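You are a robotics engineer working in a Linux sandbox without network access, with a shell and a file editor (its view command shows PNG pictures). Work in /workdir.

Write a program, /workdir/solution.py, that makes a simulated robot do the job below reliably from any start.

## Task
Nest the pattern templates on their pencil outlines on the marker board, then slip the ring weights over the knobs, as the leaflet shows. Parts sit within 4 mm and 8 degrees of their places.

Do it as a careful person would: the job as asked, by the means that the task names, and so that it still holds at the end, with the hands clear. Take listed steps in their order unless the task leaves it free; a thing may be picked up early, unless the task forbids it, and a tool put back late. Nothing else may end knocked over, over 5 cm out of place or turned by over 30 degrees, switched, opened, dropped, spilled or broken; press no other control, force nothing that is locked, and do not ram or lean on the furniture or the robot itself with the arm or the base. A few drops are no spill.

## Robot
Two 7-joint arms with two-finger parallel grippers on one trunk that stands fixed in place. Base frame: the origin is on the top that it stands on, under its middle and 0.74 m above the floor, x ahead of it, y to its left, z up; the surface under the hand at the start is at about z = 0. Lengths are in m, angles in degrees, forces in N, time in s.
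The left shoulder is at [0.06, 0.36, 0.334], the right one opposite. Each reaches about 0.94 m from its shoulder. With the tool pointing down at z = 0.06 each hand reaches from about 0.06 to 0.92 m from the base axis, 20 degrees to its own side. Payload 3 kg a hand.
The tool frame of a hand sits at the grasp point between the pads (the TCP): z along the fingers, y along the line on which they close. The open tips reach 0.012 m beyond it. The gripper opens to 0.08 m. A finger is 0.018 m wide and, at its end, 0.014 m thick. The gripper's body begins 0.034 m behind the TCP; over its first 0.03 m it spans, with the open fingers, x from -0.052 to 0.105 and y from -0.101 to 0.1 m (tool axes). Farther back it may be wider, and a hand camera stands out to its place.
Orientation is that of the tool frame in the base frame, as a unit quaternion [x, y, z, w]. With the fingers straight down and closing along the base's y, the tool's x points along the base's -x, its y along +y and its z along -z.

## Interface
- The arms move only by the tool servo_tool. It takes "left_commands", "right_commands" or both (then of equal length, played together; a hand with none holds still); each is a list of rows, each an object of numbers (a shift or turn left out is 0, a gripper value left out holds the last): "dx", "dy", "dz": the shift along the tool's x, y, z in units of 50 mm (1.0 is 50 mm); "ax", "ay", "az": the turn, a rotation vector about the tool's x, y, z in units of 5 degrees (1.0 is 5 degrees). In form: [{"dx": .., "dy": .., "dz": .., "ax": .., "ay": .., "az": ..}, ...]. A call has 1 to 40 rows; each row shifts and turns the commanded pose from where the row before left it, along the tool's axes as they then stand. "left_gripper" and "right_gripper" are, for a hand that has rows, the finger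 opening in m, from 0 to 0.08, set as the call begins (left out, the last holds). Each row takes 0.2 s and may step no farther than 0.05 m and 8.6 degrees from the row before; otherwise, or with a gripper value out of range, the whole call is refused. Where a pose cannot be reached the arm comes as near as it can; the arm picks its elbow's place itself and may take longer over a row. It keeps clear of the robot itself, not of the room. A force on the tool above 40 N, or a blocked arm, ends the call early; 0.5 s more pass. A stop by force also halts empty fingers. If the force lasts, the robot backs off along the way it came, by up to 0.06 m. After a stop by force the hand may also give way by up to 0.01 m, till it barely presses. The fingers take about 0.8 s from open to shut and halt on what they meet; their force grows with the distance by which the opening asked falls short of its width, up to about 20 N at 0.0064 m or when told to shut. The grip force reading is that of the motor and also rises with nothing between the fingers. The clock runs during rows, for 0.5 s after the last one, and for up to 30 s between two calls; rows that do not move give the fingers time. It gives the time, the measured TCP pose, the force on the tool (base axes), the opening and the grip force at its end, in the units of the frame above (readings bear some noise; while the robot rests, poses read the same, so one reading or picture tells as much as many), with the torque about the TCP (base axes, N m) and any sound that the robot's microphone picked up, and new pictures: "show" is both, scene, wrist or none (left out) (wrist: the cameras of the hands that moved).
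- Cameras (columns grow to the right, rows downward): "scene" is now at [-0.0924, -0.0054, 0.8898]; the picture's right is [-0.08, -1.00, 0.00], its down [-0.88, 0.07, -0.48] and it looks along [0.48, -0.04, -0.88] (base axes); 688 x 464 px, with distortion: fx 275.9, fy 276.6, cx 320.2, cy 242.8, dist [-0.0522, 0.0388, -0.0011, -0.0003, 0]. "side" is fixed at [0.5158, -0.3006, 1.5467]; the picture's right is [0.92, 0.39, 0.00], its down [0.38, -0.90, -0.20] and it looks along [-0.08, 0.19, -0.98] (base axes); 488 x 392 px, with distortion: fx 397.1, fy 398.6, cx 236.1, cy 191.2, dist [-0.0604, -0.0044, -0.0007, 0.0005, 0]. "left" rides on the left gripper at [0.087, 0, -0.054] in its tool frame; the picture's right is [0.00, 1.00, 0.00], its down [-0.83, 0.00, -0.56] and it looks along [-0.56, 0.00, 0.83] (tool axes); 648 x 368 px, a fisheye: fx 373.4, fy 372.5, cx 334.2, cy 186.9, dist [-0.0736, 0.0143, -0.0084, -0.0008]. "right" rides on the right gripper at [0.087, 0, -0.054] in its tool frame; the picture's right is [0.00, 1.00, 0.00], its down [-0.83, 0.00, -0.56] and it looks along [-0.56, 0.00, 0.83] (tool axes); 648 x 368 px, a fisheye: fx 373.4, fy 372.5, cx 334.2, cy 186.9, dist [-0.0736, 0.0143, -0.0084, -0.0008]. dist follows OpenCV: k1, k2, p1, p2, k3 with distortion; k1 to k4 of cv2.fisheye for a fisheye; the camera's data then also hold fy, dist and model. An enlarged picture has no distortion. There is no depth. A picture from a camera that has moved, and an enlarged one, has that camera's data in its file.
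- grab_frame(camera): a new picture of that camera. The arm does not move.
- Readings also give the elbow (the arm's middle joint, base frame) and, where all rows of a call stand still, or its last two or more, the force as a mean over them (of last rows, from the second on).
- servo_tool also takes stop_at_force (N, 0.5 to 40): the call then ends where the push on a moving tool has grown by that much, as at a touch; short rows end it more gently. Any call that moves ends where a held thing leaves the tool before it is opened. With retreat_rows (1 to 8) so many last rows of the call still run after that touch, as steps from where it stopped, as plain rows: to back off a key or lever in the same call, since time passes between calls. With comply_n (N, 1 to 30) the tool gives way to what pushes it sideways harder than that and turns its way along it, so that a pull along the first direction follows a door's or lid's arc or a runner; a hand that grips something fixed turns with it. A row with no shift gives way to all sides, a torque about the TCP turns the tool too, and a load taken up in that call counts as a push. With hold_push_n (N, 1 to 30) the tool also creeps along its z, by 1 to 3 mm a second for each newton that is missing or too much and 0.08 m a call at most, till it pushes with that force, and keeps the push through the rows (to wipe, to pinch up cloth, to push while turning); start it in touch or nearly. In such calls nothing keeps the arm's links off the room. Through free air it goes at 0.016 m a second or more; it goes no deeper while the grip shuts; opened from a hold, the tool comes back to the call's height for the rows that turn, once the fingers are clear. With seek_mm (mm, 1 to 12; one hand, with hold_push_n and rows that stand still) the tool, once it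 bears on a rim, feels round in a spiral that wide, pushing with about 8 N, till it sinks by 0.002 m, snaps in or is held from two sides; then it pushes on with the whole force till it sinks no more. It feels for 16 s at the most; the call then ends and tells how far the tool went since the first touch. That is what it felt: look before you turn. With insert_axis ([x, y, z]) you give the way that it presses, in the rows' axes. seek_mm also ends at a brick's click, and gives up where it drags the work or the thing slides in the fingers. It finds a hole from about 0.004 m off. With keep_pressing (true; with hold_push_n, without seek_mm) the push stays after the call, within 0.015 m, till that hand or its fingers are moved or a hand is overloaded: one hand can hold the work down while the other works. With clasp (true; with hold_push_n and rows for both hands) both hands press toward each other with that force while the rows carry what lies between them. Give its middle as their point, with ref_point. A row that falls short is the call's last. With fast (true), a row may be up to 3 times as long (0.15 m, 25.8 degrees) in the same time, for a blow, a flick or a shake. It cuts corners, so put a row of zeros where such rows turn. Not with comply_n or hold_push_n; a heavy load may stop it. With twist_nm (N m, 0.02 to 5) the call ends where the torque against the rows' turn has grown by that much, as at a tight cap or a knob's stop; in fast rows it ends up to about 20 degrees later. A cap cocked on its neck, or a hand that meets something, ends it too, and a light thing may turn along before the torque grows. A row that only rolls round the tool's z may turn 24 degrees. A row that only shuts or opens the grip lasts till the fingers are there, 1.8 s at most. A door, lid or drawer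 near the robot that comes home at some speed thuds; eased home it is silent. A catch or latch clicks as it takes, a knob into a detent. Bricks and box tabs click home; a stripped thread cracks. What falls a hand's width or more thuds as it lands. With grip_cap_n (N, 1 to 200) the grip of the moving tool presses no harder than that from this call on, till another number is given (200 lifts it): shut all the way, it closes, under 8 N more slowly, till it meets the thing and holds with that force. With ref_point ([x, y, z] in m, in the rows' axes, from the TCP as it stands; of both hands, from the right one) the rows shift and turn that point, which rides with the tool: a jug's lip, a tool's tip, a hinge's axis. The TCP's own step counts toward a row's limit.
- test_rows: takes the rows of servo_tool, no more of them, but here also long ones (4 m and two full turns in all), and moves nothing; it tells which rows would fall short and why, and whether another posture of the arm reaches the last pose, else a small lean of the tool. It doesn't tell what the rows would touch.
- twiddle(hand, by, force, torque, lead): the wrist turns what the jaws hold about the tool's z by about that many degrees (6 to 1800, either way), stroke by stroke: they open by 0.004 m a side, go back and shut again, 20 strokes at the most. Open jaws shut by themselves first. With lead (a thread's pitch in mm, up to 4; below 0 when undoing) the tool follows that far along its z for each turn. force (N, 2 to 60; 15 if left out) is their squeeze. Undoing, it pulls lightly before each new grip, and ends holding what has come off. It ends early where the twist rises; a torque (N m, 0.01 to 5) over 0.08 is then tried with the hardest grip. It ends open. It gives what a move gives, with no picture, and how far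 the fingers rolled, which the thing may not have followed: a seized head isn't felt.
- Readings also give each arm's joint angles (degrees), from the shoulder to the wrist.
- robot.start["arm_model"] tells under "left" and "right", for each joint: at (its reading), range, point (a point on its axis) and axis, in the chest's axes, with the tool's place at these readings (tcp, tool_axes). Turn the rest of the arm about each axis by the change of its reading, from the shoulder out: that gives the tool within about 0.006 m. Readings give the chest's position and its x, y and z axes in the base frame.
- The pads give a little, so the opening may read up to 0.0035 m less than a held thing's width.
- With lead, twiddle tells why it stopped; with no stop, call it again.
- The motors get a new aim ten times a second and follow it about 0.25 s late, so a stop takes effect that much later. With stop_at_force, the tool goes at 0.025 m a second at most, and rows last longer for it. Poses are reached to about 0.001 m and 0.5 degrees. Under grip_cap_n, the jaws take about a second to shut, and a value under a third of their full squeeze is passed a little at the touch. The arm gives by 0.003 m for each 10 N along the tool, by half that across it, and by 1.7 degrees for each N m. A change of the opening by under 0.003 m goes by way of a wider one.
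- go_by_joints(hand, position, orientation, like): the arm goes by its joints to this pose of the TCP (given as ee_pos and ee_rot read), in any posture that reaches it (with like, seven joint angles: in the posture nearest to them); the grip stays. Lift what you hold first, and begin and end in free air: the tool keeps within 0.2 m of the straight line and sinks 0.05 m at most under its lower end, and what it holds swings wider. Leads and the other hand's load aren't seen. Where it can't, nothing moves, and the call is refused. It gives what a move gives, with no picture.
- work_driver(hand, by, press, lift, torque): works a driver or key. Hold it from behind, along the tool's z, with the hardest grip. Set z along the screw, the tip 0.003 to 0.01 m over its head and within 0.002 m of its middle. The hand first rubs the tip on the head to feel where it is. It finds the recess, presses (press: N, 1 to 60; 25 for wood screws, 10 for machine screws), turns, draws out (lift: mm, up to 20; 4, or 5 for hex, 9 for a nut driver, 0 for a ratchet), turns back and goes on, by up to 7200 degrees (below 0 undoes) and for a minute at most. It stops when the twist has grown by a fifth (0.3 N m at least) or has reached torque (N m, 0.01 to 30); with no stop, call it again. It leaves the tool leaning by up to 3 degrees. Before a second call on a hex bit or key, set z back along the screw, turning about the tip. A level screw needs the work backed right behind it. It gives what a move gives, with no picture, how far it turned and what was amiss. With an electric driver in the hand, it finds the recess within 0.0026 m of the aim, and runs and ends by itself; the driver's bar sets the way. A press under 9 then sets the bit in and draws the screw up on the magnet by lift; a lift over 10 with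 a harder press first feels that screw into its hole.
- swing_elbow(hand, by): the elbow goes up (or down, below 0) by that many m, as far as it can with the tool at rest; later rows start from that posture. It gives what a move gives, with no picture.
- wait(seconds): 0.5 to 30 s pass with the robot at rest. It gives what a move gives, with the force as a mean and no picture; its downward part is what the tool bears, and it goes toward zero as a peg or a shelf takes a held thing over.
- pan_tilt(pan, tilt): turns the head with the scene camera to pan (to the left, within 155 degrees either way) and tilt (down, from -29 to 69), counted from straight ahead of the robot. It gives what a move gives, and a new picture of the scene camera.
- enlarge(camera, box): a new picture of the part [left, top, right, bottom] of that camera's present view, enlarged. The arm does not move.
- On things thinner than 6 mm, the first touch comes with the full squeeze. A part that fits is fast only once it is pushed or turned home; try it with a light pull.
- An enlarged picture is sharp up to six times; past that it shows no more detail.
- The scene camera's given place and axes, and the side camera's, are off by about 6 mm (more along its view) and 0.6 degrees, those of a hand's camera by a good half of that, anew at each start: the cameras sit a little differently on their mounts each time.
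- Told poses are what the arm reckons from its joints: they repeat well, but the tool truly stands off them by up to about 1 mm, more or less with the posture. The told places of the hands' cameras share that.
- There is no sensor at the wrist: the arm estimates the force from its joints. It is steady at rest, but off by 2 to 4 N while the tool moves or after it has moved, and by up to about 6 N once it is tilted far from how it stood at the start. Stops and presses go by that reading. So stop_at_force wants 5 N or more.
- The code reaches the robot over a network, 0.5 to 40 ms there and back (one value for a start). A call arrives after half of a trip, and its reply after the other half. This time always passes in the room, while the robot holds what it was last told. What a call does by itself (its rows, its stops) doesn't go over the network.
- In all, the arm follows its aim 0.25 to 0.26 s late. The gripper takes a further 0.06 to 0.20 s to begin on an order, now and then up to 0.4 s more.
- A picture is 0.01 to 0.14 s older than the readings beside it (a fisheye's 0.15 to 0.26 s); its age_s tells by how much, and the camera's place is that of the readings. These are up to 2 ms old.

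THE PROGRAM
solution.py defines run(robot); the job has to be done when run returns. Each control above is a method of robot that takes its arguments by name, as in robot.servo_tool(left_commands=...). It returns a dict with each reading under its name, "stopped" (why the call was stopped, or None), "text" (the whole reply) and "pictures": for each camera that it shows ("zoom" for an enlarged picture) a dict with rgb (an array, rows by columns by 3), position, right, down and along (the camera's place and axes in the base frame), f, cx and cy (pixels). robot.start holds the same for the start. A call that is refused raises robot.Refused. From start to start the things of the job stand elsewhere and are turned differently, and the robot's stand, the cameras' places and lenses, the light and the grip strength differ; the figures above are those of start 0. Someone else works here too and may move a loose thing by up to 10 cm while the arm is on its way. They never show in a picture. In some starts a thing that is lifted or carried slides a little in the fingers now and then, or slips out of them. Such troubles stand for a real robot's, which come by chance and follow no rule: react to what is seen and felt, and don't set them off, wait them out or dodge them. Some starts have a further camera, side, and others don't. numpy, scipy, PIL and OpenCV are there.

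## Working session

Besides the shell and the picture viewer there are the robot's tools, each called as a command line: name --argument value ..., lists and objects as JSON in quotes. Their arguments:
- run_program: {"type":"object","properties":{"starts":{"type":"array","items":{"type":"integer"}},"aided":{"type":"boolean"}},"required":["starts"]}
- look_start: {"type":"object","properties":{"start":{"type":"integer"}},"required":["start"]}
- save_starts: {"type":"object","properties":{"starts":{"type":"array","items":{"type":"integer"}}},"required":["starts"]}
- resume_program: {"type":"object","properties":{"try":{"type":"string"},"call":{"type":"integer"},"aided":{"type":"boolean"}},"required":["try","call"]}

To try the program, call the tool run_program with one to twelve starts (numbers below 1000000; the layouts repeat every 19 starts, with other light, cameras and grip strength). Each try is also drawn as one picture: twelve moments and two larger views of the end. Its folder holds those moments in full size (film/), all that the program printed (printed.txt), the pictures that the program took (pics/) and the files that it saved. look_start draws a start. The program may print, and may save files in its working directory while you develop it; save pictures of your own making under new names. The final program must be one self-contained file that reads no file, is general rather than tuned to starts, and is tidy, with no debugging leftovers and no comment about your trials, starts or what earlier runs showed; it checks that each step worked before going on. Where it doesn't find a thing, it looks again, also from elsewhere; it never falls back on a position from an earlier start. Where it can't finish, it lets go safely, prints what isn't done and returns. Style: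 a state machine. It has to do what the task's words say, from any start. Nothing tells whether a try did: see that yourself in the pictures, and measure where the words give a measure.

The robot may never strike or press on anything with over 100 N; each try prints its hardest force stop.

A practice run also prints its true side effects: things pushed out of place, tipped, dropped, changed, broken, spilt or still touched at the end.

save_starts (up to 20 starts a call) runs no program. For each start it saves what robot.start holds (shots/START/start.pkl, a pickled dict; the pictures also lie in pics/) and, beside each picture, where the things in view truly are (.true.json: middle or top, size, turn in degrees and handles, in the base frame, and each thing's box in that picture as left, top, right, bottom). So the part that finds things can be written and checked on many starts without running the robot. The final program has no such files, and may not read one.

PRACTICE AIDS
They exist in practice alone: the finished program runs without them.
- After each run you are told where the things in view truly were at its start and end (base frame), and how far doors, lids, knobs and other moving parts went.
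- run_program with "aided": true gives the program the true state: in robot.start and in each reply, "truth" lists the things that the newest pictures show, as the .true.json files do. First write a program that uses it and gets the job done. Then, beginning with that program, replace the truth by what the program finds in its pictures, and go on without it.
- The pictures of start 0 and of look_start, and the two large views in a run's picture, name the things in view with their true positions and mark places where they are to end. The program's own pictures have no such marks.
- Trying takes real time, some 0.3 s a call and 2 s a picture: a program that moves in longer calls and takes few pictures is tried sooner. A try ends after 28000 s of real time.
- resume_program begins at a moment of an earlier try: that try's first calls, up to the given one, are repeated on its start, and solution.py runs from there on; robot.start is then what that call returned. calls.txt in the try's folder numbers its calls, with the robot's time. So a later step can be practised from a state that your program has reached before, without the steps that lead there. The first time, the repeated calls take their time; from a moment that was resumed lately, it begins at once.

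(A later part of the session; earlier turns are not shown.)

```bash
cd /workdir && cat src/c_motion.py
```

```text
# ------------------------------------------------------------------------------ the arms, the room

UPPER_ARM, FOREARM, ELBOW_OFFSET = 0.316, 0.384, 0.0825
WRIST_TO_TOOL = np.array([-0.088, 0, 0.207])
JOINT_OFFSETS = {3: (ELBOW_OFFSET, 0, UPPER_ARM), 4: (-ELBOW_OFFSET, 0, FOREARM), 6: WRIST_TO_TOOL}
COLUMN_RADIUS, WIDE_OPEN = 0.102, 0.08
GRIP_GAP, TRAVEL_GAP = 2 * MM, 9 * MM
KNOB_TOP_Z = PAPER_Z + FLAP.height
TOUCH_FORCE = 10


def spheres_along(*rods):
    """Spheres, as rows of x, y, z and radius, that fill rods given by their two ends and radius."""
    return np.vstack([np.linspace((*a, r), (*b, r), 1 + int(np.ceil(np.linalg.norm(np.subtract(a, b)) / r)))
                      for a, b, r in rods])


def carried(poses, spheres):
    centres = apply(poses, spheres[:, :3])
    return np.concatenate([centres, np.broadcast_to(spheres[:, 3:], centres.shape[:-1] + (1,))], -1)


LINKS = {
    1: spheres_along(((0, 0.04, 0.07), (0, 0, 0.17), 0.06)),
    2: spheres_along(((0, 0, 0.216), (0, 0, 0.256), 0.06), ((0.0825, 0.02, 0.316), (0.0825, 0.06, 0.316), 0.06)),
    3: spheres_along(((0, -0.02, 0), (0, -0.06, 0), 0.06), ((-0.0825, 0, 0.06), (-0.0825, 0, 0.1), 0.062)),
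    4: spheres_along(((0, 0, -0.22), (0, 0.04, -0.185), 0.06), ((0, 0.08, -0.13), (0, 0.095, -0.06), 0.042),
                     ((0, 0.055, 0), (0, 0.075, 0), 0.062)),
    5: spheres_along(((0, 0, 0), (-0.04, 0, 0), 0.052), ((-0.08, 0, 0.01), (-0.08, 0, -0.035), 0.055)),
}
HAND_BODY = spheres_along(
    *(((x, -0.092, -0.048), (x, 0.092, -0.048), 0.013) for x in (-0.008, 0.008)),
    ((0, -0.078, -0.072), (0, 0.078, -0.072), 0.028), ((0, -0.075, -0.095), (0, 0.075, -0.095), 0.032),
    ((0, -0.07, -0.13), (0, 0.07, -0.13), 0.037), ((0, 0, -0.13), (0, 0, -0.16), 0.048),
    *(((-0.043, y, -0.061), (-0.043, y, -0.08), 0.013) for y in (-0.007, 0.007)),
    ((0.03, 0, -0.1), (0.08, 0, -0.078), 0.013), ((0.094, -0.002, -0.072), (0.094, 0.002, -0.072), 0.021))
HAND_BOUNDS = spheres_along(((0.01, -0.03, -0.06), (0.01, 0.03, -0.06), 0.105))


def hand_spheres(width):
    rods = [rod for x, s in product((-0.0055, 0.0055), (-1, 1)) for rod in (
        ((x, s * (width / 2 + 0.004), 0.006), (x, s * (width / 2 + 0.011), 0.006), 0.004),
        ((x, s * (width / 2 + 0.009), -0.002), (x, s * (width / 2 + 0.021), -0.028), 0.006))]
    return np.vstack([HAND_BODY, spheres_along(*rods)])


def part_spheres(kind):
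    """Spheres that fill a part's plate."""
    border = border_points(kind.outline[::1 + len(kind.outline) // 20], 9 * MM)[0]
    points = np.vstack([border, 0.7 * border[::2], 0.35 * border[::3]])
    return at_height(at_height(points, 2 * MM), 2 * MM)


def outside_both(a, b):
    """The distance from a body that is the overlap of two, from the distances along their normals."""
    return np.hypot(np.maximum(a, 0), np.maximum(b, 0)) + np.minimum(np.maximum(a, b), 0)


class Room:
    """What the arms keep clear of. The table stands in a corner, with a side table to its right."""
    CELL, CORNER, SHAPE = 1.5 * MM, np.array([-0.25, -1.0]), (1334, 800)

    def __init__(self, table, half_size, leaflet, trays):
        self.table, self.half_size, self.leaflet, self.trays = table, half_size, leaflet, trays
        self.layers = {}

    def table_outline(self):
        return apply(self.table, at_height(rectangle(*self.half_size), 0))[:, :2]

    def leaflet_corners(self):
        ridge = [(LEAFLET_HEIGHT / np.tan(LEAFLET_SLOPE), y, LEAFLET_HEIGHT) for y in LEAFLET_FOOT[1:3, 1]]
        return apply(self.leaflet, np.vstack([at_height(LEAFLET_FOOT, 0), ridge]))

    def floor(self, board, point, parts=()):
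        """The height of the surface under a point."""
        surfaces = [(part.plate(), part.plate()[:, 2].mean()) for part in parts if part.kind is not RING]
        surfaces += [(apply(board, at_height(BOARD_INSIDE, 0)), PAPER_Z), (apply(board, at_height(BOARD_OUTSIDE, 0)), FRAME_Z)]
        surfaces += [(tray, TRAY_FLOOR_Z) for tray in self.trays]
        return next((z for outline, z in surfaces if distance_outside(outline[:, :2], [point])[0] < 2 * MM), 0.0)

    def furnish(self, board, parts):
        """Map, for each height, the distance to the things on the table that are so high."""
        frame = [apply(board, at_height(outline, 0)) for outline in (BOARD_OUTSIDE, BOARD_INSIDE)]
        shapes = [(frame, FRAME_Z), (frame[:1], PAPER_Z)]
        for tray in self.trays:
            inner = tray + unit(tray.mean(0) - tray) * TRAY_RIM_WIDTH * np.sqrt(2)
            shapes += [([tray, inner], TRAY_RIM_Z), ([tray], TRAY_FLOOR_Z)]
        for part in parts:
            plate, handle = part.plate(), part.handle()
            hull = cv2.convexHull(handle[:, :2].astype(np.float32))[:, 0]
            shapes += [([plate], plate[:, 2].mean()), ([hull], handle[:, 2].max())]
        masks = {}
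        for outlines, height in shapes:
            mask = masks.setdefault(round(height, 3), np.ones(self.SHAPE, np.uint8))
            corners = [np.round((o[:, :2] - self.CORNER) / self.CELL * 16).astype(np.int32) for o in outlines]
            cv2.fillPoly(mask, corners, 0, shift=4)
        self.layers = {z: self.CELL * cv2.distanceTransform(mask, cv2.DIST_L2, 5) for z, mask in masks.items()}

    def fixtures_gap(self, points):
        """The distance from the walls, the side table's things, the leaflet and the camera post."""
        x, y, z = np.moveaxis(apply(np.linalg.inv(self.table), points), -1, 0)
        gaps = [self.half_size[0] - x, self.half_size[1] - y, outside_both(y + self.half_size[1] + 0.04, z - 0.15)]
        x, y, z = np.moveaxis(apply(np.linalg.inv(self.leaflet), points), -1, 0)
        face = np.maximum(z * np.cos(LEAFLET_SLOPE) - x * np.sin(LEAFLET_SLOPE), z - LEAFLET_HEIGHT)
        gaps.append(outside_both(face, np.abs(y) - LEAFLET_FOOT[0, 1]))
        x, y, z = np.moveaxis(points, -1, 0)
        clamp = np.minimum(outside_both(np.abs(x) - 0.08, np.abs(y) - 0.026), np.hypot(x, y) - 0.048)
        gaps += [outside_both(clamp, z - 0.112), np.hypot(np.maximum(x, 0), y) - 0.025]
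        return np.min(gaps, 0) - 4 * MM

    def gap(self, spheres, headroom):
        """How far each sphere stays from all things but those that it passes over by the headroom."""
        points, radii = spheres[..., :3], spheres[..., 3]
        gaps = self.fixtures_gap(points)
        low = points[..., 2] - radii < max(self.layers, default=0) + headroom
        z, lowest = points[low, 2], (points[..., 2] - radii)[low]
        column, row = np.clip(np.round((points[low, :2] - self.CORNER) / self.CELL).astype(int),
                              0, np.array(self.SHAPE[::-1]) - 1).T
        nearest = np.where(lowest < headroom, np.minimum(gaps[low], z), gaps[low])
        for height, distances in self.layers.items():
            distance = np.hypot(distances[row, column], np.maximum(z - height, 0))
            nearest = np.where(lowest < height + headroom, np.minimum(nearest, distance), nearest)
        gaps[low] = nearest
        return gaps - radii


class Arm:
    """One arm: its kinematics, its last readings and its simple moves."""

    def __init__(self, robot, side):
        model = robot.start["arm_model"][side]
        self.robot, self.side = robot, side
        self.shoulder = np.array(robot.start["chest position"]) + model["point"][0]
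        self.mirror = np.sign(model["axis"][0][2])
        self.signs = np.where(np.arange(7) % 2, 1, self.mirror)
        self.lowest, self.highest = np.radians(model["range"]).T
        self.camera = Camera(robot.start["pictures"][side])
        self.other = None
        self.load = np.zeros((0, 4))
        self.note(robot.start)
        self.parking, self.commanded = self.posture, self.tool

    def frames(self, postures):
        frames, frame = [], make_pose(np.eye(3), self.shoulder)
        for joint, angles in enumerate((postures * self.signs).T):
            frame = frame @ make_pose(rot(2 - joint % 2, angles), JOINT_OFFSETS.get(joint, (0, 0, 0)))
            frames.append(frame)
        return frames

    def solve(self, tools, rolls, flipped):
        """The joint angles for tool poses, given the last joint and the wrist's side; NaN if there are none."""
        wrist = tools[..., :3, :3] @ rot(2, -rolls * self.mirror)
        reach = tools[..., :3, 3] - wrist @ WRIST_TO_TOOL - self.shoulder
        upper, fore = np.hypot(UPPER_ARM, ELBOW_OFFSET), np.hypot(FOREARM, ELBOW_OFFSET)
        with np.errstate(invalid="ignore", divide="ignore"):
            elbow = (np.arccos((np.sum(reach ** 2, -1) - upper ** 2 - fore ** 2) / (2 * upper * fore))
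                     + np.arctan2(ELBOW_OFFSET, UPPER_ARM) + np.arctan2(ELBOW_OFFSET, FOREARM))
            across = ELBOW_OFFSET * (np.cos(elbow) - 1) - UPPER_ARM * np.sin(elbow)
            along = ELBOW_OFFSET * np.sin(elbow) + UPPER_ARM * np.cos(elbow) + FOREARM
            x, y, z = np.moveaxis(np.einsum("...ji,...j->...i", wrist, reach), -1, 0)
            twist = np.arcsin(-y / across)
            twist = np.where(flipped, np.copysign(np.pi, twist) - twist, twist)
            bend = (np.arctan2(across * np.cos(twist), along) - np.arctan2(x, z) + np.pi / 2) % (2 * np.pi) - np.pi / 2
            ball = wrist @ rot(1, -bend) @ rot(2, -twist) @ rot(1, -elbow)
            way = np.copysign(1, -ball[..., 2, 0])
            angles = (np.arctan2(way * ball[..., 1, 2], way * ball[..., 0, 2]), way * np.arccos(ball[..., 2, 2]),
                      np.arctan2(way * ball[..., 2, 1], -way * ball[..., 2, 0]), elbow, twist, bend, rolls * self.mirror)
        return np.stack(np.broadcast_arrays(*angles), -1) * self.signs

    def strain(self, postures):
        """How awkward postures are; infinite at the limits of the joints."""
        spare = np.minimum(postures - self.lowest, self.highest - postures)
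        strain = np.sum(ramp(spare, 25 * DEG, 3 * DEG) ** 2, -1) + np.abs(postures[..., [2, 4]]) @ (0.7, 0.5)
        strain += 4 * ramp(np.abs(postures[..., 4]), 60 * DEG, 120 * DEG)
        return np.where((spare > 3 * DEG).all(-1), strain, np.inf)

    def bodies(self, postures):
        """The spheres of the links, and the poses of the tool."""
        frames = self.frames(postures)
        links = [carried(frames[joint], spheres * (1, self.mirror, 1, 1)) for joint, spheres in LINKS.items()]
        return np.concatenate(links, -2), frames[-1]

    def gaps(self, room, spheres, headroom, own_column=True):
        """How far each sphere stays from the room, the columns and the parked other arm."""
        points, distances = spheres[..., :3], []
        for arm in [self.other, self][:1 + own_column]:
            off_axis = np.linalg.norm(points[..., :2] - arm.shoulder[:2], axis=-1)
            radius = COLUMN_RADIUS + 0.04 * (arm is not self) * (points[..., 2] > 0.2)
            distances.append(outside_both(off_axis - radius, points[..., 2] - 0.5))
        links, tool = self.other.bodies(self.other.parking)
        other = np.vstack([links, carried(tool, HAND_BOUNDS)])
        distances.append((cdist(points.reshape(-1, 3), other[:, :3]) - other[:, 3] - 0.02).min(1).reshape(off_axis.shape))
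        return np.minimum(room.gap(spheres, headroom), np.min(distances, 0) - spheres[..., 3])

    def travel_gaps(self, room, postures):
        """The centres of all spheres of the arm and its load in these postures, and their gaps."""
        links, tools = self.bodies(postures)
        hand = carried(tools, np.vstack([hand_spheres(self.width), self.load]))
        spheres = np.hstack([hand, links])
        gaps = np.hstack([self.gaps(room, hand, TRAVEL_GAP), self.gaps(room, links, TRAVEL_GAP, False)])
        return spheres[..., :3], np.minimum(gaps, spheres[..., 2] - spheres[..., 3] - KNOB_TOP_Z)

    def best_postures(self, room, tools, width, lift=0.0):
        """For each tool pose, the cost of coming down to it by the lift, and the posture to begin in."""
        costs, postures = np.full(len(tools), np.inf), np.zeros((len(tools), 7))
        gaps = np.min([self.gaps(room, carried(raised(tools, height), hand_spheres(width)), GRIP_GAP).min(1)
                       for height in {0.0, lift}], 0)
        toward = np.einsum("nji,nj->ni", tools[:, :3, :3], self.shoulder - tools[:, :3, 3])
        rolls = np.arange(0, 360, 7.5) * DEG - self.mirror * np.arctan2(toward[:, 1], toward[:, 0])[:, None]
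        rolls = (rolls - self.lowest[6]) % (2 * np.pi) + self.lowest[6]
        index, roll, flipped = np.nonzero(np.broadcast_to(gaps[:, None, None] > GRIP_GAP, rolls.shape + (2,)))
        down, up = (self.solve(raised(tools[index], height), rolls[index, roll], flipped) for height in (0.0, lift))
        strain = np.maximum(self.strain(down), self.strain(up))
        keep = (strain < 10) & (np.abs(up - down)[:, 3:].max(1) < 30 * DEG)
        if keep.any():
            index, down, up = index[keep], down[keep], up[keep]
            link_gaps = np.min([self.gaps(room, self.bodies(q)[0], GRIP_GAP, False).min(1) for q in (down, up)], 0)
            cost = strain[keep] + 2 * ramp(gaps[index], 0.02, GRIP_GAP) ** 2 + 3 * ramp(link_gaps, 0.05, 0.01) ** 2
            cost[link_gaps < 0.01] = np.inf
            worst_first = np.argsort(-cost)
            costs[index[worst_first]], postures[index[worst_first]] = cost[worst_first], up[worst_first]
        return costs, postures

    def path(self, room, goal, random):
        """Postures to go through on the way to a posture, each in free reach of the one before."""
        ends = np.array([self.posture, goal])
        (end_points, end_gaps), end_tools = self.travel_gaps(room, ends), self.frames(ends)[-1]

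        def free(a, b):
            postures = np.linspace(a, b, 2 + int(np.abs(b - a) @ (0.7, 0.7, 0.5, 0.5, 0.3, 0.3, 0.15) / 0.012))
            tools = self.frames(postures)[-1]
            swerve = np.linalg.norm(tools[:, :3, 3] - np.linspace(*tools[[0, -1], :3, 3], len(tools)), axis=1)
            tips = (tools[:, 2, :3] @ end_tools[:, 2, :3].T).max(1).min() < np.cos(20 * DEG)
            if swerve.max() > 0.12 or (tips and len(self.load)):
                return False
            points, gaps = self.travel_gaps(room, postures)
            near_end = 1 - ramp(np.linalg.norm(points[:, None] - end_points, axis=-1), 0, 0.1) ** 2
            return (gaps > TRAVEL_GAP - (near_end * np.maximum(TRAVEL_GAP + MM - end_gaps, 0)).max(1)).all()

        if free(*ends):
            return [goal]
        count = 160
        shares = random.random((count, 1))
        turns = Rotation.from_matrix(end_tools[:, :3, :3])
        vias = make_pose(rot(2, random.uniform(-np.pi, np.pi, count)) @ turns.as_matrix()[np.arange(count) % 2],
                         end_tools[0, :3, 3] * shares + end_tools[1, :3, 3] * (1 - shares))
        vias[:, :3, 3] += np.c_[random.normal(0, 0.09, (count, 2)), random.exponential(0.04, count)]
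        costs, postures = self.best_postures(room, vias, self.width)
        jolted = np.repeat(ends, 20, 0) + random.normal(0, 9 * DEG, (40, 7))
        nodes = np.vstack([postures[np.isfinite(costs)], jolted[np.isfinite(self.strain(jolted))]])
        nodes = np.vstack([ends, nodes[self.travel_gaps(room, nodes)[1].min(1) > TRAVEL_GAP]])
        heights = self.frames(nodes)[-1][:, 2, 3] * (len(self.load) > 0)
        effort = cdist(nodes, nodes, w=(1, 1, 0.6, 1, 0.5, 0.5, 0.3)) + 0.15 + 2 * (heights + heights[:, None])
        cleared = set()
        for _ in range(500):
            route, before = [1], dijkstra(effort, indices=0, return_predecessors=True)[1]
            while route[0] > 0:
                route.insert(0, before[route[0]])
            if route[0] < 0:
                break
            for a, b in zip(route, route[1:]):
                if (a, b) not in cleared and not free(nodes[a], nodes[b]):
                    effort[a, b] = effort[b, a] = np.inf
                    break
                cleared.add((a, b))
            else:
                return nodes[route[1:]]
        raise Trouble(f"no free way for the {self.side} arm")

    def note(self, reply):
        self.posture = np.radians(reply[self.side + "_joint angles"])
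        self.tool = make_pose(Rotation.from_quat(reply[self.side + "_ee_rot"]).as_matrix(), reply[self.side + "_ee_pos"])
        self.width = reply[self.side + "_gripper_width"]

    def note_move(self, reply, goal):
        """Take the readings after a move; tells why it fell short, if it did."""
        self.note(reply)
        distance, angle = difference(self.tool, goal)
        reason = reply["stopped"] or ("out of reach" if distance > 5 * MM or angle > 3 * DEG else None)
        self.commanded = self.tool if reason or "out of reach" in reply["text"] else goal
        return reason

    def check_arrival(self, reply, goal):
        reason = self.note_move(reply, goal)
        if reason:
            raise Trouble(f"the {self.side} arm did not finish its move ({reason})")

    def go(self, posture, splits=3):
        """Go to a posture by the joints; a way that is refused is tried in halves."""
        goal = self.frames(posture)[-1]
        try:
            reply = self.robot.go_by_joints(hand=self.side, position=goal[:3, 3].tolist(), like=np.degrees(posture).tolist(),
                                            orientation=Rotation.from_matrix(goal[:3, :3]).as_quat().tolist())
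        except self.robot.Refused:
            if not splits:
                raise
            for stop in ((self.posture + posture) / 2, posture):
                self.go(stop, splits - 1)
        else:
            self.check_arrival(reply, goal)

    def rows(self, legs):
        """Servo rows in straight lines through poses, each given with the longest step toward it."""
        rows, pose = [], self.commanded
        for goal, step in legs:
            distance, angle = difference(pose, goal)
            count = int(np.clip(np.ceil(max(distance, 0.15 * angle) / step), 1, 40 // len(legs)))
            turn = Rotation.from_matrix(pose[:3, :3].T @ goal[:3, :3]).as_rotvec() / count
            for done in range(count):
                shift = (goal - pose)[:3, 3] @ pose[:3, :3] @ Rotation.from_rotvec(turn * done).as_matrix() / count
                rows.append(dict(zip(("dx", "dy", "dz", "ax", "ay", "az"), np.r_[shift / 0.05, turn / DEG / 5].tolist())))
            pose = goal
        return {self.side + "_commands": rows}

    def servo(self, *legs, **options):
        self.check_arrival(self.robot.servo_tool(**self.rows(legs), **options), legs[-1][0])

    def touch_down(self, aim, beyond):
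        """Line up over a pose and come down to it, or up to so far beyond it, until there is a light touch."""
        height = self.tool[2, 3] - aim[2, 3]
        legs = [(raised(aim, height), 0.004), (raised(aim, min(height, 5 * MM)), 0.005), (raised(aim, -beyond), 1.5 * MM)]
        self.note_move(self.robot.servo_tool(**self.rows(legs), stop_at_force=TOUCH_FORCE), legs[-1][0])

    def set_fingers(self, width):
        still = {self.side + "_commands": [{"dx": 0.0}] * 3, self.side + "_gripper": float(width)}
        self.note(self.robot.servo_tool(**still))

    def rest(self, seconds=0.5):
        self.note(self.robot.wait(seconds=seconds))

    def look(self, points=None):
        """Come to rest and take an enlarged picture of these points, or a wide one."""
        self.rest()
        camera = self.camera
        box = (camera.wide_box() if points is None else
               camera.box_around(apply(np.linalg.inv(self.tool @ CAMERA_ON_TOOL @ camera.mount), points)))
        return View(self.robot.enlarge(camera=self.side, box=box)["pictures"]["zoom"], camera, self.tool[:3, 3], self.width)
```

```bash
cd /workdir && sed -n 1,260p src/d_job.py
```

```text
# ------------------------------------------------------------------------------- the state machine

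LEANS = np.array([-24, -12, 0, 12, 22, 32, 40, 47, 54]) * DEG
YAWS = np.arange(0, 360, 10) * DEG
LEAN_COSTS = ((LEANS[:, None] - 10 * DEG) / (22 * DEG)) ** 2
CARRY_Z, FINGER_ROOM, SEATING = 0.053, 10 * MM, 1.5 * MM
SMALL_PART = 0.03  # The fingers hide too much of a part under this radius to measure it afresh.
MOST_SETBACKS_IN_A_ROW, MOST_STEPS = 10, 500


def grips(kind):
    """The tool's poses in a part's frame, by lean and yaw, with the fingertips just clear of what is below."""
    lean, yaw = np.meshgrid(LEANS, YAWS, indexing="ij")
    poses = hand_down(yaw, lean)
    tips = 3.5 * MM if kind is RING else kind.thickness + 5 * MM
    poses[..., 2, 3] = tips + 0.010 * np.cos(lean) + 0.009 * np.abs(np.sin(lean))
    return poses


def viewpoints(target, distance, yaws, leans):
    """Tool poses from which the camera looks at a point."""
    tools = hand_down(*(grid.ravel() for grid in np.meshgrid(yaws, leans)))
    tools[:, :3, 3] = target - (tools @ CAMERA_ON_TOOL @ (0, 0, distance, 1))[:, :3]
    return tools


def lift_from(pose):
    return max(CARRY_Z - pose[2, 3], 0.04)


@dataclass
class Plan:
    """One move of a part: into a slot or, with no slot, to a spare place."""
    cost: float
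    arm: Arm
    part: Part
    grip: np.ndarray
    posture: np.ndarray
    goal: np.ndarray
    slot: Slot = None


class State(Enum):
    RAISE_HANDS = auto()
    SURVEY = auto()
    CALIBRATE = auto()
    FIND_PARTS = auto()
    SEARCH = auto()
    CHOOSE = auto()
    APPROACH = auto()
    GRASP = auto()
    CARRY = auto()
    SET_DOWN = auto()
    RELEASE = auto()
    INSPECT = auto()
    RECOVER = auto()
    LET_GO = auto()
    WITHDRAW = auto()
    DONE = auto()


class Job:
    """Each state has a method of the same name, which returns the next state or raises Trouble."""

    def __init__(self, robot):
        self.robot = robot
        self.arms = left, right = Arm(robot, "left"), Arm(robot, "right")
        left.other, right.other = right, left
        self.board, self.room, self.loose = Board(), None, []
        self.plan, self.held = None, None
        self.parked = set()
        self.inspected = True
        self.setbacks = 0
        self.random = np.random.default_rng(0)

    def run(self):
        state, steps = State.RAISE_HANDS, 0
        while state is not State.DONE:
            steps += 1
            if steps == MOST_STEPS:
                state = State.LET_GO
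            try:
                state = getattr(self, state.name.lower())()
            except (Trouble, self.robot.Refused) as trouble:
                print(f"{state.name}: {trouble}")
                self.setbacks += 1
                onward = State.RECOVER if self.setbacks <= MOST_SETBACKS_IN_A_ROW else State.LET_GO
                state = {State.LET_GO: State.WITHDRAW, State.WITHDRAW: State.DONE}.get(state, onward)
        missing = [f"{slot.kind.name} (step {slot.step})" for slot in self.open_slots()]
        print("Not done: " + ", ".join(missing) if missing else
              "All parts are in place." if self.inspected else "Not done: the last check of the board")

    # ---- states: getting to know the table

    def raise_hands(self):
        for arm in self.arms:
            if arm.tool[2, 3] < 0.4:
                arm.servo((raised(arm.tool, 0.42 - arm.tool[2, 3]), 0.04))
        for arm in sorted(self.arms, key=lambda a: -abs(a.tool[1, 3])):
            tool = self.lookouts([arm.shoulder[1] * 0.83])[0]
            toward = (arm.shoulder - tool[:3, 3]) @ tool[:3, :3]
            arm.go(arm.solve(tool, -arm.mirror * np.arctan2(toward[1], toward[0]), False))
            arm.parking = arm.posture
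        self.parked = set(self.arms)
        return State.SURVEY

    def survey(self):
        for arm in sorted(self.arms, key=lambda a: a.tool[2, 3]):
            self.park(arm)
        views = [arm.look() for arm in self.arms]
        top = TopView(views, (0.35, 0), 0.9, 4 * MM)
        table, half_size = find_table(top)
        free = top.inside(apply(table, at_height(rectangle(*half_size), 0)))
        self.locate_board(top, free)
        free &= ~top.inside(self.board.outline())
        leaflet = find_leaflet(views, top, table, free)
        free &= ~top.inside(apply(leaflet, at_height(LEAFLET_FOOT, 0)))
        self.room = Room(table, half_size, leaflet, find_trays(views, top, free))
        self.furnish()
        return State.FIND_PARTS if all(arm.camera.calibrated for arm in self.arms) else State.CALIBRATE

    def calibrate(self):
        arm = next(arm for arm in self.arms if not arm.camera.calibrated)
        arm.camera.mount, arm.camera.stretch = np.eye(4), np.ones(2)
        views, poses = [], []
        for turn, lean, distance in ((0, 30, 0.32), (-80, 10, 0.2), (80, 10, 0.2), (170, 10, 0.2)):
            self.view_board(arm, arm.mirror * turn * DEG, lean * DEG, distance)
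            views.append(arm.look(self.board.outline(1.15)))
            pose, support = self.board.track(views[-1], self.board.pose, NEARLY_LEVEL, ROUGH)
            if support < 0.5:
                raise Trouble("the board's outlines are not clear")
            poses.append(pose)
        self.board.pose, error = self.board.calibrate(views, poses)
        if error > 0.6 * MM:
            raise Trouble(f"the views of the {arm.side} camera do not agree")
        arm.camera.calibrated = True
        return State.SURVEY if arm.other.camera.calibrated else State.CALIBRATE

    def find_parts(self):
        for arm in self.arms:
            self.scan(arm, own_side=True)
        return State.CHOOSE

    def search(self):
        """Look over the table from other places until the part that is wanted next is found."""
        kind = self.open_slots()[0].kind
        for across, ahead in product((0, 0.6, -0.6), (0, 0.7, -0.6)):
            target = apply(self.room.table, at_height(self.room.half_size[None] * (ahead, across), 0))[0]
            arm = min(self.arms, key=lambda a: abs(a.shoulder[1] - target[1]))
            tools = viewpoints(target, 0.35, YAWS[::3], np.array([0, 15, 30]) * DEG)
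            if self.visit(arm, tools, 2 * self.random.random(len(tools))):
                self.scan(arm, own_side=False)
                if any(part.kind is kind for part in self.loose):
                    return State.CHOOSE
        self.setbacks += MOST_SETBACKS_IN_A_ROW // 3
        raise Trouble(f"no {kind.name} is to be seen")

    # ---- states: moving one part

    def choose(self):
        slots = self.open_slots()
        strays = [part for part in self.loose if distance_outside(self.board.outline()[:, :2], part.plate()).min() < -0.01]
        if not self.inspected and not (slots and strays):
            return State.INSPECT
        if not slots:
            return State.WITHDRAW
        slot = slots[0]
        goal = self.board.pose @ slot.pose
        parts = [part for part in strays or self.loose if part.kind is slot.kind]
        if not parts and not strays:
            return State.SEARCH
        plans = self.plans(parts, [goal], slot)
        if min((plan.cost for plan in plans), default=np.inf) > 9:
            for part in parts or strays:
                plans += [replace(plan, cost=plan.cost + 3) for plan in self.plans([part], self.spare_places(part)[:4])]
        self.plan = min(plans, key=lambda plan: plan.cost, default=None)
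        if self.plan is None:
            raise Trouble(f"no grip for the {slot.kind.name} is clear")
        return State.APPROACH

    def approach(self):
        arm, part = self.plan.arm, self.plan.part
        self.furnish()
        arm.set_fingers(part.kind.grip_width + FINGER_ROOM)
        self.travel(arm, self.plan.posture)
        seen = self.measure(arm.look(part.surroundings(0.025)), part)
        if seen is None:
            self.loose.remove(part)
            raise Trouble(f"the {part.kind.name} is not where it was")
        (distance, angle), part.pose = difference(part.pose, seen), seen
        return State.GRASP if distance < 6 * MM and angle < 7 * DEG else State.CHOOSE

    def grasp(self):
        arm, part = self.plan.arm, self.plan.part
        aim, lift = part.pose @ self.plan.grip, lift_from(part.pose)
        arm.servo((raised(aim, lift - 0.01), 0.01), (aim, 0.005), stop_at_force=TOUCH_FORCE)
        arm.set_fingers(0)
        held = np.linalg.solve(arm.tool, part.pose)
        held[1, 3] = 0
        self.hold(held)
        self.check_grip()
        arm.servo((raised(arm.tool, 0.012), 0.004), (raised(arm.tool, lift), 0.012))
        self.check_grip()
        return State.CARRY

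    def carry(self):
        plan, arm, kind = self.plan, self.plan.arm, self.plan.part.kind
        self.furnish(without=plan.part)
        places = np.array(self.spare_places(plan.part) if plan.goal is None else [plan.goal]).reshape(-1, 1, 4, 4)
        goals = (places @ make_pose(rot(2, YAWS[::len(YAWS) // kind.symmetry]))).reshape(-1, 4, 4)
        costs, postures = arm.best_postures(self.room, goals @ np.linalg.inv(self.held),
                                            kind.grip_width + FINGER_ROOM, CARRY_Z - goals[:, 2, 3].min(initial=0.01))
        if not np.isfinite(costs).any():
            raise Trouble(f"the {kind.name} cannot be set down as it is held")
        best = np.argmin(costs + 0.3 * np.linalg.norm(postures - arm.posture, axis=1))
        plan.goal = goals[best]
        if plan.slot:
            plan.slot.pose = np.linalg.solve(self.board.pose, plan.goal)
        self.travel(arm, postures[best])
        self.check_grip()
        return State.SET_DOWN

    def set_down(self):
        """Bring the part over its place by sight, touch down, and correct it until it sits."""
        arm, kind = self.plan.arm, self.plan.part.kind
        aim = self.sight_load()[0] @ np.linalg.inv(self.held)
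        if not self.plan.slot:
            arm.touch_down(aim, 4 * SEATING)
            return State.RELEASE
        for attempt in range(5):
            arm.touch_down(aim, SEATING)
            goal, seen = self.sight_load()
            above = seen[2, 3] - goal[2, 3]
            if above > SEATING or tilt_of(seen) > 2 * DEG:
                arm.servo((raised(arm.tool, max((FLAP.height if kind is RING else 0.014) - above, 5 * MM)), 0.004))
                aim = self.sight_load(doubtful=True)[0] @ np.linalg.inv(self.held)
            elif kind is RING or kind.misfit(seen, goal) < (0.7 + 0.15 * attempt) * MM:
                return State.RELEASE
            else:
                arm.servo((raised(arm.tool, 5 * MM), 0.003))
                aim = goal @ np.linalg.solve(seen, aim)
        raise Trouble(f"the {kind.name} does not go into its place")

    def release(self):
        arm, part, slot = self.plan.arm, self.plan.part, self.plan.slot
        part.pose = self.plan.goal
        arm.set_fingers(part.kind.grip_width + FINGER_ROOM)
        self.hold(None)
        arm.servo((raised(arm.tool, lift_from(part.pose)), 0.012))
        if slot:
            view = arm.look(part.surroundings(0.06))
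            slot.seat = slot.pose
            self.loose.remove(part)
            self.inspected &= any((other.kind is RING) == (slot.kind is RING) for other in self.open_slots())
            if not self.check_seat(view, self.sight_board(view), slot, 1.5 * MM):
                raise Trouble(f"the {part.kind.name} does not sit in its place")
            self.setbacks = 0
        return State.CHOOSE

    def inspect(self):
```

```bash
cd /workdir && sed -n 260,520p src/d_job.py; cat src/z_dev.py build.sh ed.py lg.sh
```

```text
    def inspect(self):
        arm = self.plan.arm if self.plan else self.arms[0]
        self.furnish()
        self.view_board(arm, 0, 30 * DEG, 0.32)
        arm.set_fingers(WIDE_OPEN)
        view = arm.look(self.board.outline(1.1))
        board = self.sight_board(view)
        if not all([self.check_seat(view, board, slot, 3 * MM) for slot in self.board.slots if slot.seat is not None]):
            raise Trouble("a part is out of its place")
        self.inspected = True
        return State.CHOOSE

    # ---- states: setbacks and the end

    def recover(self):
        if self.room is None:
            return State.RAISE_HANDS
        self.inspected = len(self.open_slots()) == len(self.board.slots)
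        for arm in self.arms:
            arm.rest(1.0)
            holding = len(arm.load) and arm.width > self.plan.part.kind.grip_width / 2
            if len(arm.load) and not holding:
                self.loose.remove(self.plan.part)
                self.hold(None)
            if arm.tool[2, 3] < CARRY_Z + 0.015:
                arm.servo((raised(arm.tool, CARRY_Z + 0.025 - arm.tool[2, 3]), 0.008))
        if self.held is None:
            return State.SURVEY
        self.plan.slot = self.plan.goal = None
        return State.CARRY

    def let_go(self):
        for arm in self.arms:
            if len(arm.load):
                arm.touch_down(raised(arm.tool, -(arm.tool @ self.held)[2, 3]), SEATING)
                arm.set_fingers(self.plan.part.kind.grip_width + FINGER_ROOM)
                self.hold(None)
            if arm.tool[2, 3] < CARRY_Z:
                arm.servo((raised(arm.tool, CARRY_Z), 0.012))
        return State.WITHDRAW

    def withdraw(self):
        if self.room:
            self.furnish()
            for arm in sorted(self.arms, key=lambda a: a.tool[2, 3]):
                self.park(arm)
        return State.DONE

    # ---- looking

    def locate_board(self, top, on_table):
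        """Find the board and which way round it lies."""
        board = self.board
        board.pose = find_board(top, on_table)
        arm = min(self.arms, key=lambda a: np.linalg.norm(a.tool[:3, 3] - board.pose[:3, 3]))
        view = arm.look(board.outline(1.2))
        pose, support = best_of(board.track(view, board.pose @ flat_pose(0, 0, 0, turn), NEARLY_LEVEL, ROUGH)
                                for turn in (0, np.pi))
        if support < 0.4:
            raise Trouble("the board's outlines are not clear")
        board.pose = flat_pose(*view.onto_level(pose[:3, 3], 0), yaw_of(pose))

    def scan(self, arm, own_side):
        """Bring the list of loose parts up to date with what an arm's camera shows."""
        view, room = arm.look(), self.room
        top = TopView([view], room.table[:2, 3], room.half_size.max(), 2.5 * MM, flat_pose(0, 0, 8 * MM),
                      [room.leaflet_corners()])
        area = top.inside(room.table_outline()) & (room.fixtures_gap(at_height(top.points, 0)) > 0)
        if own_side:
            area &= (top.points[..., 1] - (arm.tool[1, 3] + arm.other.tool[1, 3]) / 2) * arm.shoulder[1] > -0.01
        for colour, least_width in (("blue", 0.016), ("tan", 0.024), ("orange", 0.011), ("black", 0.02)):
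            kinds, like = [kind for kind in KINDS if kind.colour == colour], top.colour(colour) > 0.5
            for part in [part for part in self.loose if part.kind in kinds]:
                shown = like[top.inside(part.plate()) & top.seen & area]
                if len(shown) > 50 and shown.mean() < 0.7:
                    self.loose.remove(part)
            unknown = like & area
            for _ in range(12):
                for part in self.parts():
                    if part.kind in kinds:
                        unknown &= ~top.inside(part.surroundings(4 * MM))
                depth = cv2.distanceTransform(unknown.astype(np.uint8), cv2.DIST_L2, 5) * top.cell
                if 2 * depth.max() - top.cell < least_width:
                    break
                point = top.points[np.unravel_index(np.argmax(depth), depth.shape)]
                unknown &= ~top.inside(point + circle(0.025))
                self.identify(arm, kinds, point)

    def identify(self, arm, kinds, point):
        reach = 0.8 * max(kind.radius for kind in kinds)
        view = arm.look(at_height(point + circle(2 * reach + 0.02), 0))
        score, part = recognise(view, kinds, point, reach, self.parts())
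        if score < 0.4:
            return
        seen = self.measure(view, part)
        if seen is not None and all(other.kind is not part.kind or difference(seen, other.pose)[0] > 0.012
                                    for other in self.parts()):
            self.loose.append(Part(part.kind, seen))

    def measure(self, view, part):
        """The pose of a loose part near where it is thought to be, flat or propped up; None if it is not there."""
        kind = part.kind
        others = [other for other in self.parts(without=part) if difference(other.pose, part.pose)[0] < 0.2]
        floor = self.room.floor(self.board.pose, part.pose[:2, 3], others)
        start = flat_pose(*view.onto_level(part.pose[:3, 3], floor), yaw_of(part.pose))
        pose, support = best_of(track_part(view, Part(kind, start @ flat_pose(0, 0, 0, turn)), LEVEL, COARSE, others)
                                for turn in (0, np.pi)[:1 + (kind.symmetry == 1)])
        if support < 0.85:
            propped = seek_part(view, Part(kind, raised(pose, 3 * MM)), PROPPED, others)
            pose, support = propped if propped[1] > support + 0.1 else (pose, support)
        return pose if support > 0.6 else None

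    def sight_board(self, view, others=()):
        pose, support = self.board.track(view, self.board.pose, STEADY, COARSE[1:], others)
        if support < 0.4 or difference(pose, self.board.pose)[0] > 8 * MM:
            raise Trouble("the board is not where it was")
        self.board.pose = flat_pose(*view.onto_level(pose[:3, 3], 0), yaw_of(pose))
        return pose

    def sight_load(self, doubtful=False):
        """Measure the held part against its place; gives the poses of the place and the part."""
        arm, kind, slot, goal = self.plan.arm, self.plan.part.kind, self.plan.slot, self.plan.goal
        self.check_grip()
        view = arm.look(np.vstack([Part(kind, arm.tool @ self.held).surroundings(0.015), Part(kind, goal).surroundings(0.05)]))
        part = Part(kind, view.tool @ self.held)
        seen, support = track_part(view, part, GRIPPED, FINE)
        slid = support < 0.7 or kind.misfit(seen, part.pose) > 2 * MM
        if (slid or doubtful) and kind.radius > SMALL_PART:
            seen, support = seek_part(view, part, SLID)
            slid = support < 0.6
        if not slid:
            self.hold(np.linalg.solve(view.tool, seen))
        elif slot:
            raise Trouble(f"the {kind.name} has shifted in the fingers")
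        return self.sight_board(view, [Part(kind, seen)]) @ self.board.target(slot) if slot else goal, seen

    def check_seat(self, view, board, slot, tolerance):
        """Measure the part in a slot; the slot counts as open again unless it sits within the tolerance."""
        part, slot.seat = Part(slot.kind, board @ slot.seat), None
        seen, support = track_part(view, part, LEVEL, FINE, self.board.parts(board))
        seat = np.linalg.solve(board, seen)
        if support > 0.5 and slot.kind.misfit(seat, self.board.target(slot)) < tolerance:
            slot.seat = seat
        return slot.seat is not None

    # ---- planning and moving

    def open_slots(self):
        return [slot for slot in self.board.slots if slot.seat is None]

    def parts(self, without=None):
        return [part for part in self.loose if part is not without] + self.board.parts(self.board.pose)

    def furnish(self, without=None):
        self.room.furnish(self.board.pose, self.parts(without))

    def hold(self, held):
        self.held = held
        self.plan.arm.load = np.zeros((0, 4)) if held is None else carried(held, part_spheres(self.plan.part.kind))

    def check_grip(self):
        kind = self.plan.part.kind
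        if not -4.5 * MM < self.plan.arm.width - kind.grip_width < 3 * MM:
            raise Trouble(f"the {kind.name} is not in the fingers")

    def grip_costs(self, arm, kind, pose):
        costs, postures = arm.best_postures(self.room, (pose @ grips(kind)).reshape(-1, 4, 4),
                                            kind.grip_width + FINGER_ROOM, lift_from(pose))
        return costs.reshape(len(LEANS), -1), postures.reshape(len(LEANS), -1, 7)

    def plans(self, parts, goals, slot=None):
        """For each arm, part and goal, the best grip that is clear at both ends. Setbacks vary the choice."""
        plans = []
        for arm in self.arms if parts else ():
            kind = parts[0].kind
            self.furnish(without=min(parts, key=lambda part: difference(part.pose, self.board.pose)[0]))
            ends = [self.grip_costs(arm, kind, goal) for goal in goals]
            for part in parts:
                self.furnish(without=part)
                costs, postures = self.grip_costs(arm, kind, part.pose)
                costs = costs + LEAN_COSTS + max(self.setbacks - 1, 0) * self.random.random(costs.shape)
                for goal, (end_costs, end_postures) in zip(goals, ends):
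                    total = costs + np.min([
                        np.roll(end_costs, turn, 1) + 0.3 * np.linalg.norm(np.roll(end_postures, turn, 1) - postures, axis=-1)
                        for turn in range(0, len(YAWS), len(YAWS) // kind.symmetry)], 0)
                    best = np.unravel_index(np.argmin(total), total.shape)
                    if np.isfinite(total[best]):
                        plans.append(Plan(total[best], arm, part, grips(kind)[best], postures[best], goal, slot))
        return plans

    def spare_places(self, part):
        """Poses where a part can lie flat and clear of everything, the handiest first."""
        room, places = self.room, []
        self.furnish(without=part)
        points = apply(room.table, at_height(self.random.uniform(-1, 1, (1500, 2)) * (room.half_size - 0.11), 0))[:, :2]
        points = points[distance_outside(self.board.outline()[:, :2], points) > 0]
        poses = np.array([flat_pose(*point, room.floor(self.board.pose, point), self.random.choice(YAWS))
                          for point in points])
        gaps = room.gap(carried(raised(poses, MM), part_spheres(part.kind)), 0).min(1)
        reach = np.min([np.linalg.norm(points - arm.shoulder[:2], axis=1) for arm in self.arms], 0)
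        costs = (ramp(reach, 0.38, 0.2) + ramp(gaps, 0.05, 0) * 0.3 + ramp(room.fixtures_gap(poses[:, :3, 3]), 0.15, 0)
                 + np.linalg.norm(points - part.pose[:2, 3], axis=1))
        return [poses[i] for i in np.argsort(costs) if gaps[i] > 0.012 and reach[i] > 0.25][:60]

    def travel(self, arm, posture):
        self.park(arm.other)
        self.parked.discard(arm)
        for waypoint in arm.path(self.room, posture, self.random):
            arm.go(waypoint)

    def visit(self, arm, tools, penalties):
        """Go to the best of these tool poses, if one is free."""
        self.park(arm.other)
        costs, postures = arm.best_postures(self.room, tools, WIDE_OPEN)
        if np.isfinite(costs).any():
            self.travel(arm, postures[np.argmin(costs + penalties)])
        return np.isfinite(costs).any()

    def view_board(self, arm, turn, lean, distance):
        """Aim a camera at the board, about so far turned from facing its own shoulder, and so leaning."""
        middle = self.board.pose[:3, 3]
        yaw = np.arctan2(*(arm.shoulder - middle)[1::-1]) + turn
        changes = np.array([0, -10, 10, -20, 20]) * DEG
        penalties = 4 * np.add.outer(np.abs(changes), np.abs(changes)).ravel()
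        if not self.visit(arm, viewpoints(middle, distance, yaw + 2 * changes, lean + changes), penalties):
            raise Trouble("no view of the board is free")

    def lookouts(self, sideways):
        shift = 0.01 * min(self.setbacks, 3) * self.random.uniform(-1, 1)
        return np.vstack([viewpoints((0.44 + shift, y, 0), 0.535, [np.pi], [21 * DEG]) for y in sideways])

    def park(self, arm):
        """Take an arm up to its own side of the board, where its camera overlooks that half of the table."""
        if arm not in self.parked:
            spreads = np.arange(0.38, 0.2, -0.02)
            tools = self.lookouts(self.room.table[1, 3] + np.sign(arm.shoulder[1]) * spreads)
            costs, postures = arm.best_postures(self.room, tools, WIDE_OPEN)
            if not np.isfinite(costs).any():
                raise Trouble(f"the {arm.side} arm has no room to withdraw")
            for waypoint in arm.path(self.room, postures[np.argmin(costs - 10 * spreads)], self.random):
                arm.go(waypoint)
            arm.set_fingers(WIDE_OPEN)
            arm.parking = arm.posture
            self.parked.add(arm)


def run(robot):
    Job(robot).run()
# ---- DEV HOOKS
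import pickle as _pickle, time as _time, traceback as _tb, builtins as _bi, sys as _sys
np.set_printoptions(precision=2, suppress=True, linewidth=200)
_D = dict(n=0, t0=_time.time(), rec=[], cases=[], t=0, log=None, save=True)
def _log(*a):
    _bi.print(f"[{_D['n']:3d} {_D['t']:5.0f}s r{_time.time()-_D['t0']:4.0f} c{_time.process_time():4.0f}]", *a, file=_D['log'], flush=True)
def print(*a):
    _log('PRINT', *a); _bi.print(*a)
def _p6(T):
    return f"{T[:3,3]*1000} {np.degrees(Rotation.from_matrix(T[:3,:3]).as_euler('ZYX'))[::-1]}"
def _rel(a, b): return _p6(np.linalg.solve(a, b))
class _Spy:
    def __init__(s, robot): s.r = robot; s.start = robot.start; s.Refused = robot.Refused
    def __getattr__(s, name):
        def f(**k):
            try: r = getattr(s.r, name)(**k)
            except s.Refused as e:
                _D['rec'].append((name, k, str(e))); _log('REFUSED', name, e, *((np.array(k['position']) * 1000, np.round(k['like'])) if 'like' in k else ())); raise
            _D['n'] += 1; _D['t'] = r.get('t', _D['t'])
            _D['rec'].append((name, k, {a: ({c: {x: y for x, y in p.items() if x != 'rgb'} for c, p in b.items()} if a == 'pictures' else b) for a, b in r.items()}))
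            ex = [l for l in r['text'].split('\n') if not l.startswith(('left_', 'right_', 'chest', 't:', 'head', 'left joints', 'right joints', 'truth', 'stops so', 'stopped'))]
            if name != 'enlarge' and (ex or r['stopped']): _log('   ', name, r['stopped'], ex)
            if name == 'go_by_joints':
                h = k['hand']; _log('    go', h, np.array(k['position']) * 1000, np.round(k['like']), 'dq', np.abs(np.array(r[h + '_joint angles']) - k['like']).max().round(1))
            return r
        return f
_vi = View.__init__
def _vinit(s, picture, camera, at, w):
    _vi(s, picture, camera, at, w); s.n, s.w, s.cal = _D['n'], w, camera.calibrated
View.__init__ = _vinit
def _case(v, what, *a):
    _D['cases'].append(dict(what=what, at=v.tool[:3, 3], n=v.n, w=v.w, cal=v.cal, mount=v.camera.mount, stretch=v.camera.stretch, tint=v.camera.tint, state=_D.get('state'), args=a))
def _ps(parts): return [(p.kind.name, p.pose) for p in parts]
_sk = seek_part
def seek_part(view, part, spreads, others=()):
    _D['inseek'] = True; pose, sup = _sk(view, part, spreads, others); _D['inseek'] = False
    _case(view, 'seek', _ps([part])[0], spreads, _ps(others), pose, sup)
    _log(f'    SEEK v{view.n} sup {sup:.2f} d', _rel(part.pose, pose))
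    return pose, sup
_tp = track_part
def track_part(view, part, spreads, reaches, others=()):
    pose, sup = _tp(view, part, spreads, reaches, others)
    if not _D.get('inseek'):
        _case(view, 'part', _ps([part])[0], spreads, reaches, _ps(others), pose, sup); _D.setdefault('sups', []).append(round(float(sup), 2))
        if spreads == GRIPPED: _log(f'    load v{view.n} sup {sup:.2f} d', _rel(part.pose, pose))
    return pose, sup
_ms = Job.measure
def _meas(s, view, part):
    _D['sups'] = []; p = _ms(s, view, part)
    _log(f'    measure v{view.n} {part.kind.name}', _D['sups'][:2], max(_D['sups'][2:], default=''), 'NONE' if p is None else 'd ' + _rel(part.pose, p) + ' at ' + _p6(p)); return p
Job.measure = _meas
_bt = Board.track
def _btrack(s, view, pose, spreads, reaches, others=()):
    p, sup = _bt(s, view, pose, spreads, reaches, others)
    _case(view, 'board', pose, spreads, reaches, _ps(others), [x.seat for x in s.slots], p, sup)
    _log(f'    board v{view.n} sup {sup:.2f} d', _rel(pose, p))
    return p, sup
Board.track = _btrack
_bc = Board.calibrate
def _bcal(s, views, poses):
    p, e = _bc(s, views, poses); _log('    CAL', _p6(p), f'err {e*1000:.2f} mount', _p6(views[0].camera.mount), (views[0].camera.stretch - 1) * 100); return p, e
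Board.calibrate = _bcal
_rg = recognise
def recognise(view, kinds, middle, radius, others=()):
    sc, p = _rg(view, kinds, middle, radius, others)
    _case(view, 'rec', [k.name for k in kinds], middle, radius, _ps(others))
    _log(f'    recognise v{view.n}', kinds[0].colour, middle * 1000, f'{sc:.2f}', p and (p.kind.name, _p6(p.pose))); return sc, p
_sl = Job.sight_load
def _sload(s, **k):
    r = _sl(s, **k); _log('    LOAD vs goal', _rel(r[0], r[1]), f'misfit {s.plan.part.kind.misfit(r[0], r[1])*1000:.2f} w {s.plan.arm.width*1000:.1f} F', _D['rec'][-2][2][s.plan.arm.side + '_force'][2]); return r
Job.sight_load = _sload
_cs = Job.check_seat
def _cseat(s, view, board, slot, tol):
    _D['sups'] = []; ok = _cs(s, view, board, slot, tol)
    _log('    SEAT', slot.kind.name, _D['sups'], ok and (_rel(slot.pose, slot.seat) + f' misfit {slot.kind.misfit(slot.pose, slot.seat)*1000:.2f}')); return ok
Job.check_seat = _cseat
_ca = Arm.check_arrival
def _carr(s, reply, goal):
    _ca(s, reply, goal)
    if difference(s.tool, goal)[0] > 0.001 or difference(s.tool, goal)[1] > 0.6 * DEG: _log('    arrival', _rel(goal, s.tool))
Arm.check_arrival = _carr
def _wrap(st):
    f = getattr(Job, st.name.lower())
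    def g(s):
        _D['state'] = st.name; _log(st.name); r = f(s)
        if st is State.CHOOSE and r is State.APPROACH:
            p = s.plan; _log(f'  PLAN {p.part.kind.name} {p.arm.side} cost {p.cost:.2f} lean {np.degrees(np.arcsin(p.grip[2,0])):.0f}', 'from', p.part.pose[:3, 3] * 1000, 'to', p.goal[:2, 3] * 1000, 'slot' if p.slot else 'SPARE', np.degrees(p.posture).round())
        if st is State.SURVEY: _log('  board', _p6(s.board.pose), 'leaflet', _p6(s.room.leaflet), 'table', s.room.table_outline()[0] * 1000, len(s.room.trays))
        if st is State.FIND_PARTS: _log('  LOOSE', len(s.loose), sorted(p.kind.name[:4] for p in s.loose))
        return r
    setattr(Job, st.name.lower(), g)
for _s in State:
    if _s is not State.DONE: _wrap(_s)
def run(robot):
    _D['log'] = open('log.txt', 'w') if _D['save'] else _sys.stdout
    try: Job(_Spy(robot)).run()
    except Exception: print(_tb.format_exc())
    if _D['save']:
        st = dict(robot.start); st['pictures'] = {k: v for k, v in st['pictures'].items() if k in ('left', 'right')}
        _pickle.dump((st, _D['rec'], _D['cases']), open('rec.pkl', 'wb'))
#!/bin/bash
cd /workdir
files="src/a_model.py src/b_vision.py src/c_motion.py src/d_job.py"
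python3 - $files <<'P' > core.py
import sys
print("\n\n".join(open(f).read() for f in sys.argv[1:]),end="")
P
if [ "$1" = dev ]; then (cat core.py; echo; echo; cat src/z_dev.py $2) > solution.py; else cp core.py solution.py; fi
python3 -c "import solution" && wc -l solution.py
def sub(f,*pairs):
    p='/workdir/src/'+{'a':'a_model','b':'b_vision','c':'c_motion','d':'d_job','z':'z_dev'}[f]+'.py'; s=open(p).read()
    for a,b in zip(pairs[::2],pairs[1::2]):
        assert s.count(a)==1,(s.count(a),a)
        s=s.replace(a,b)
    open(p,'w').write(s)
def between(f,a,b,new):
    p='/workdir/src/'+{'a':'a_model','b':'b_vision','c':'c_motion','d':'d_job','z':'z_dev'}[f]+'.py'; s=open(p).read()
    assert s.count(a)==1,(s.count(a),a)
    i=s.index(a); j=s.index(b,i) if b else len(s)
    open(p,'w').write(s[:i]+new+s[j:])
#!/bin/bash
# compact log: lg.sh 012_0 [from] [to]
awk -v a=${2:-0} -v b=${3:-99999} '{n=substr($0,2,4)+0; if(n>=a&&n<=b) print}' /workdir/runs/${1/_/_start}/log.txt | sed -E 's/^\[ *([0-9]+) [^]]*\]/\1/; s/ +/ /g; s/\[ /[/g; s/ \]/]/g; s/ at \[.*//' 
```

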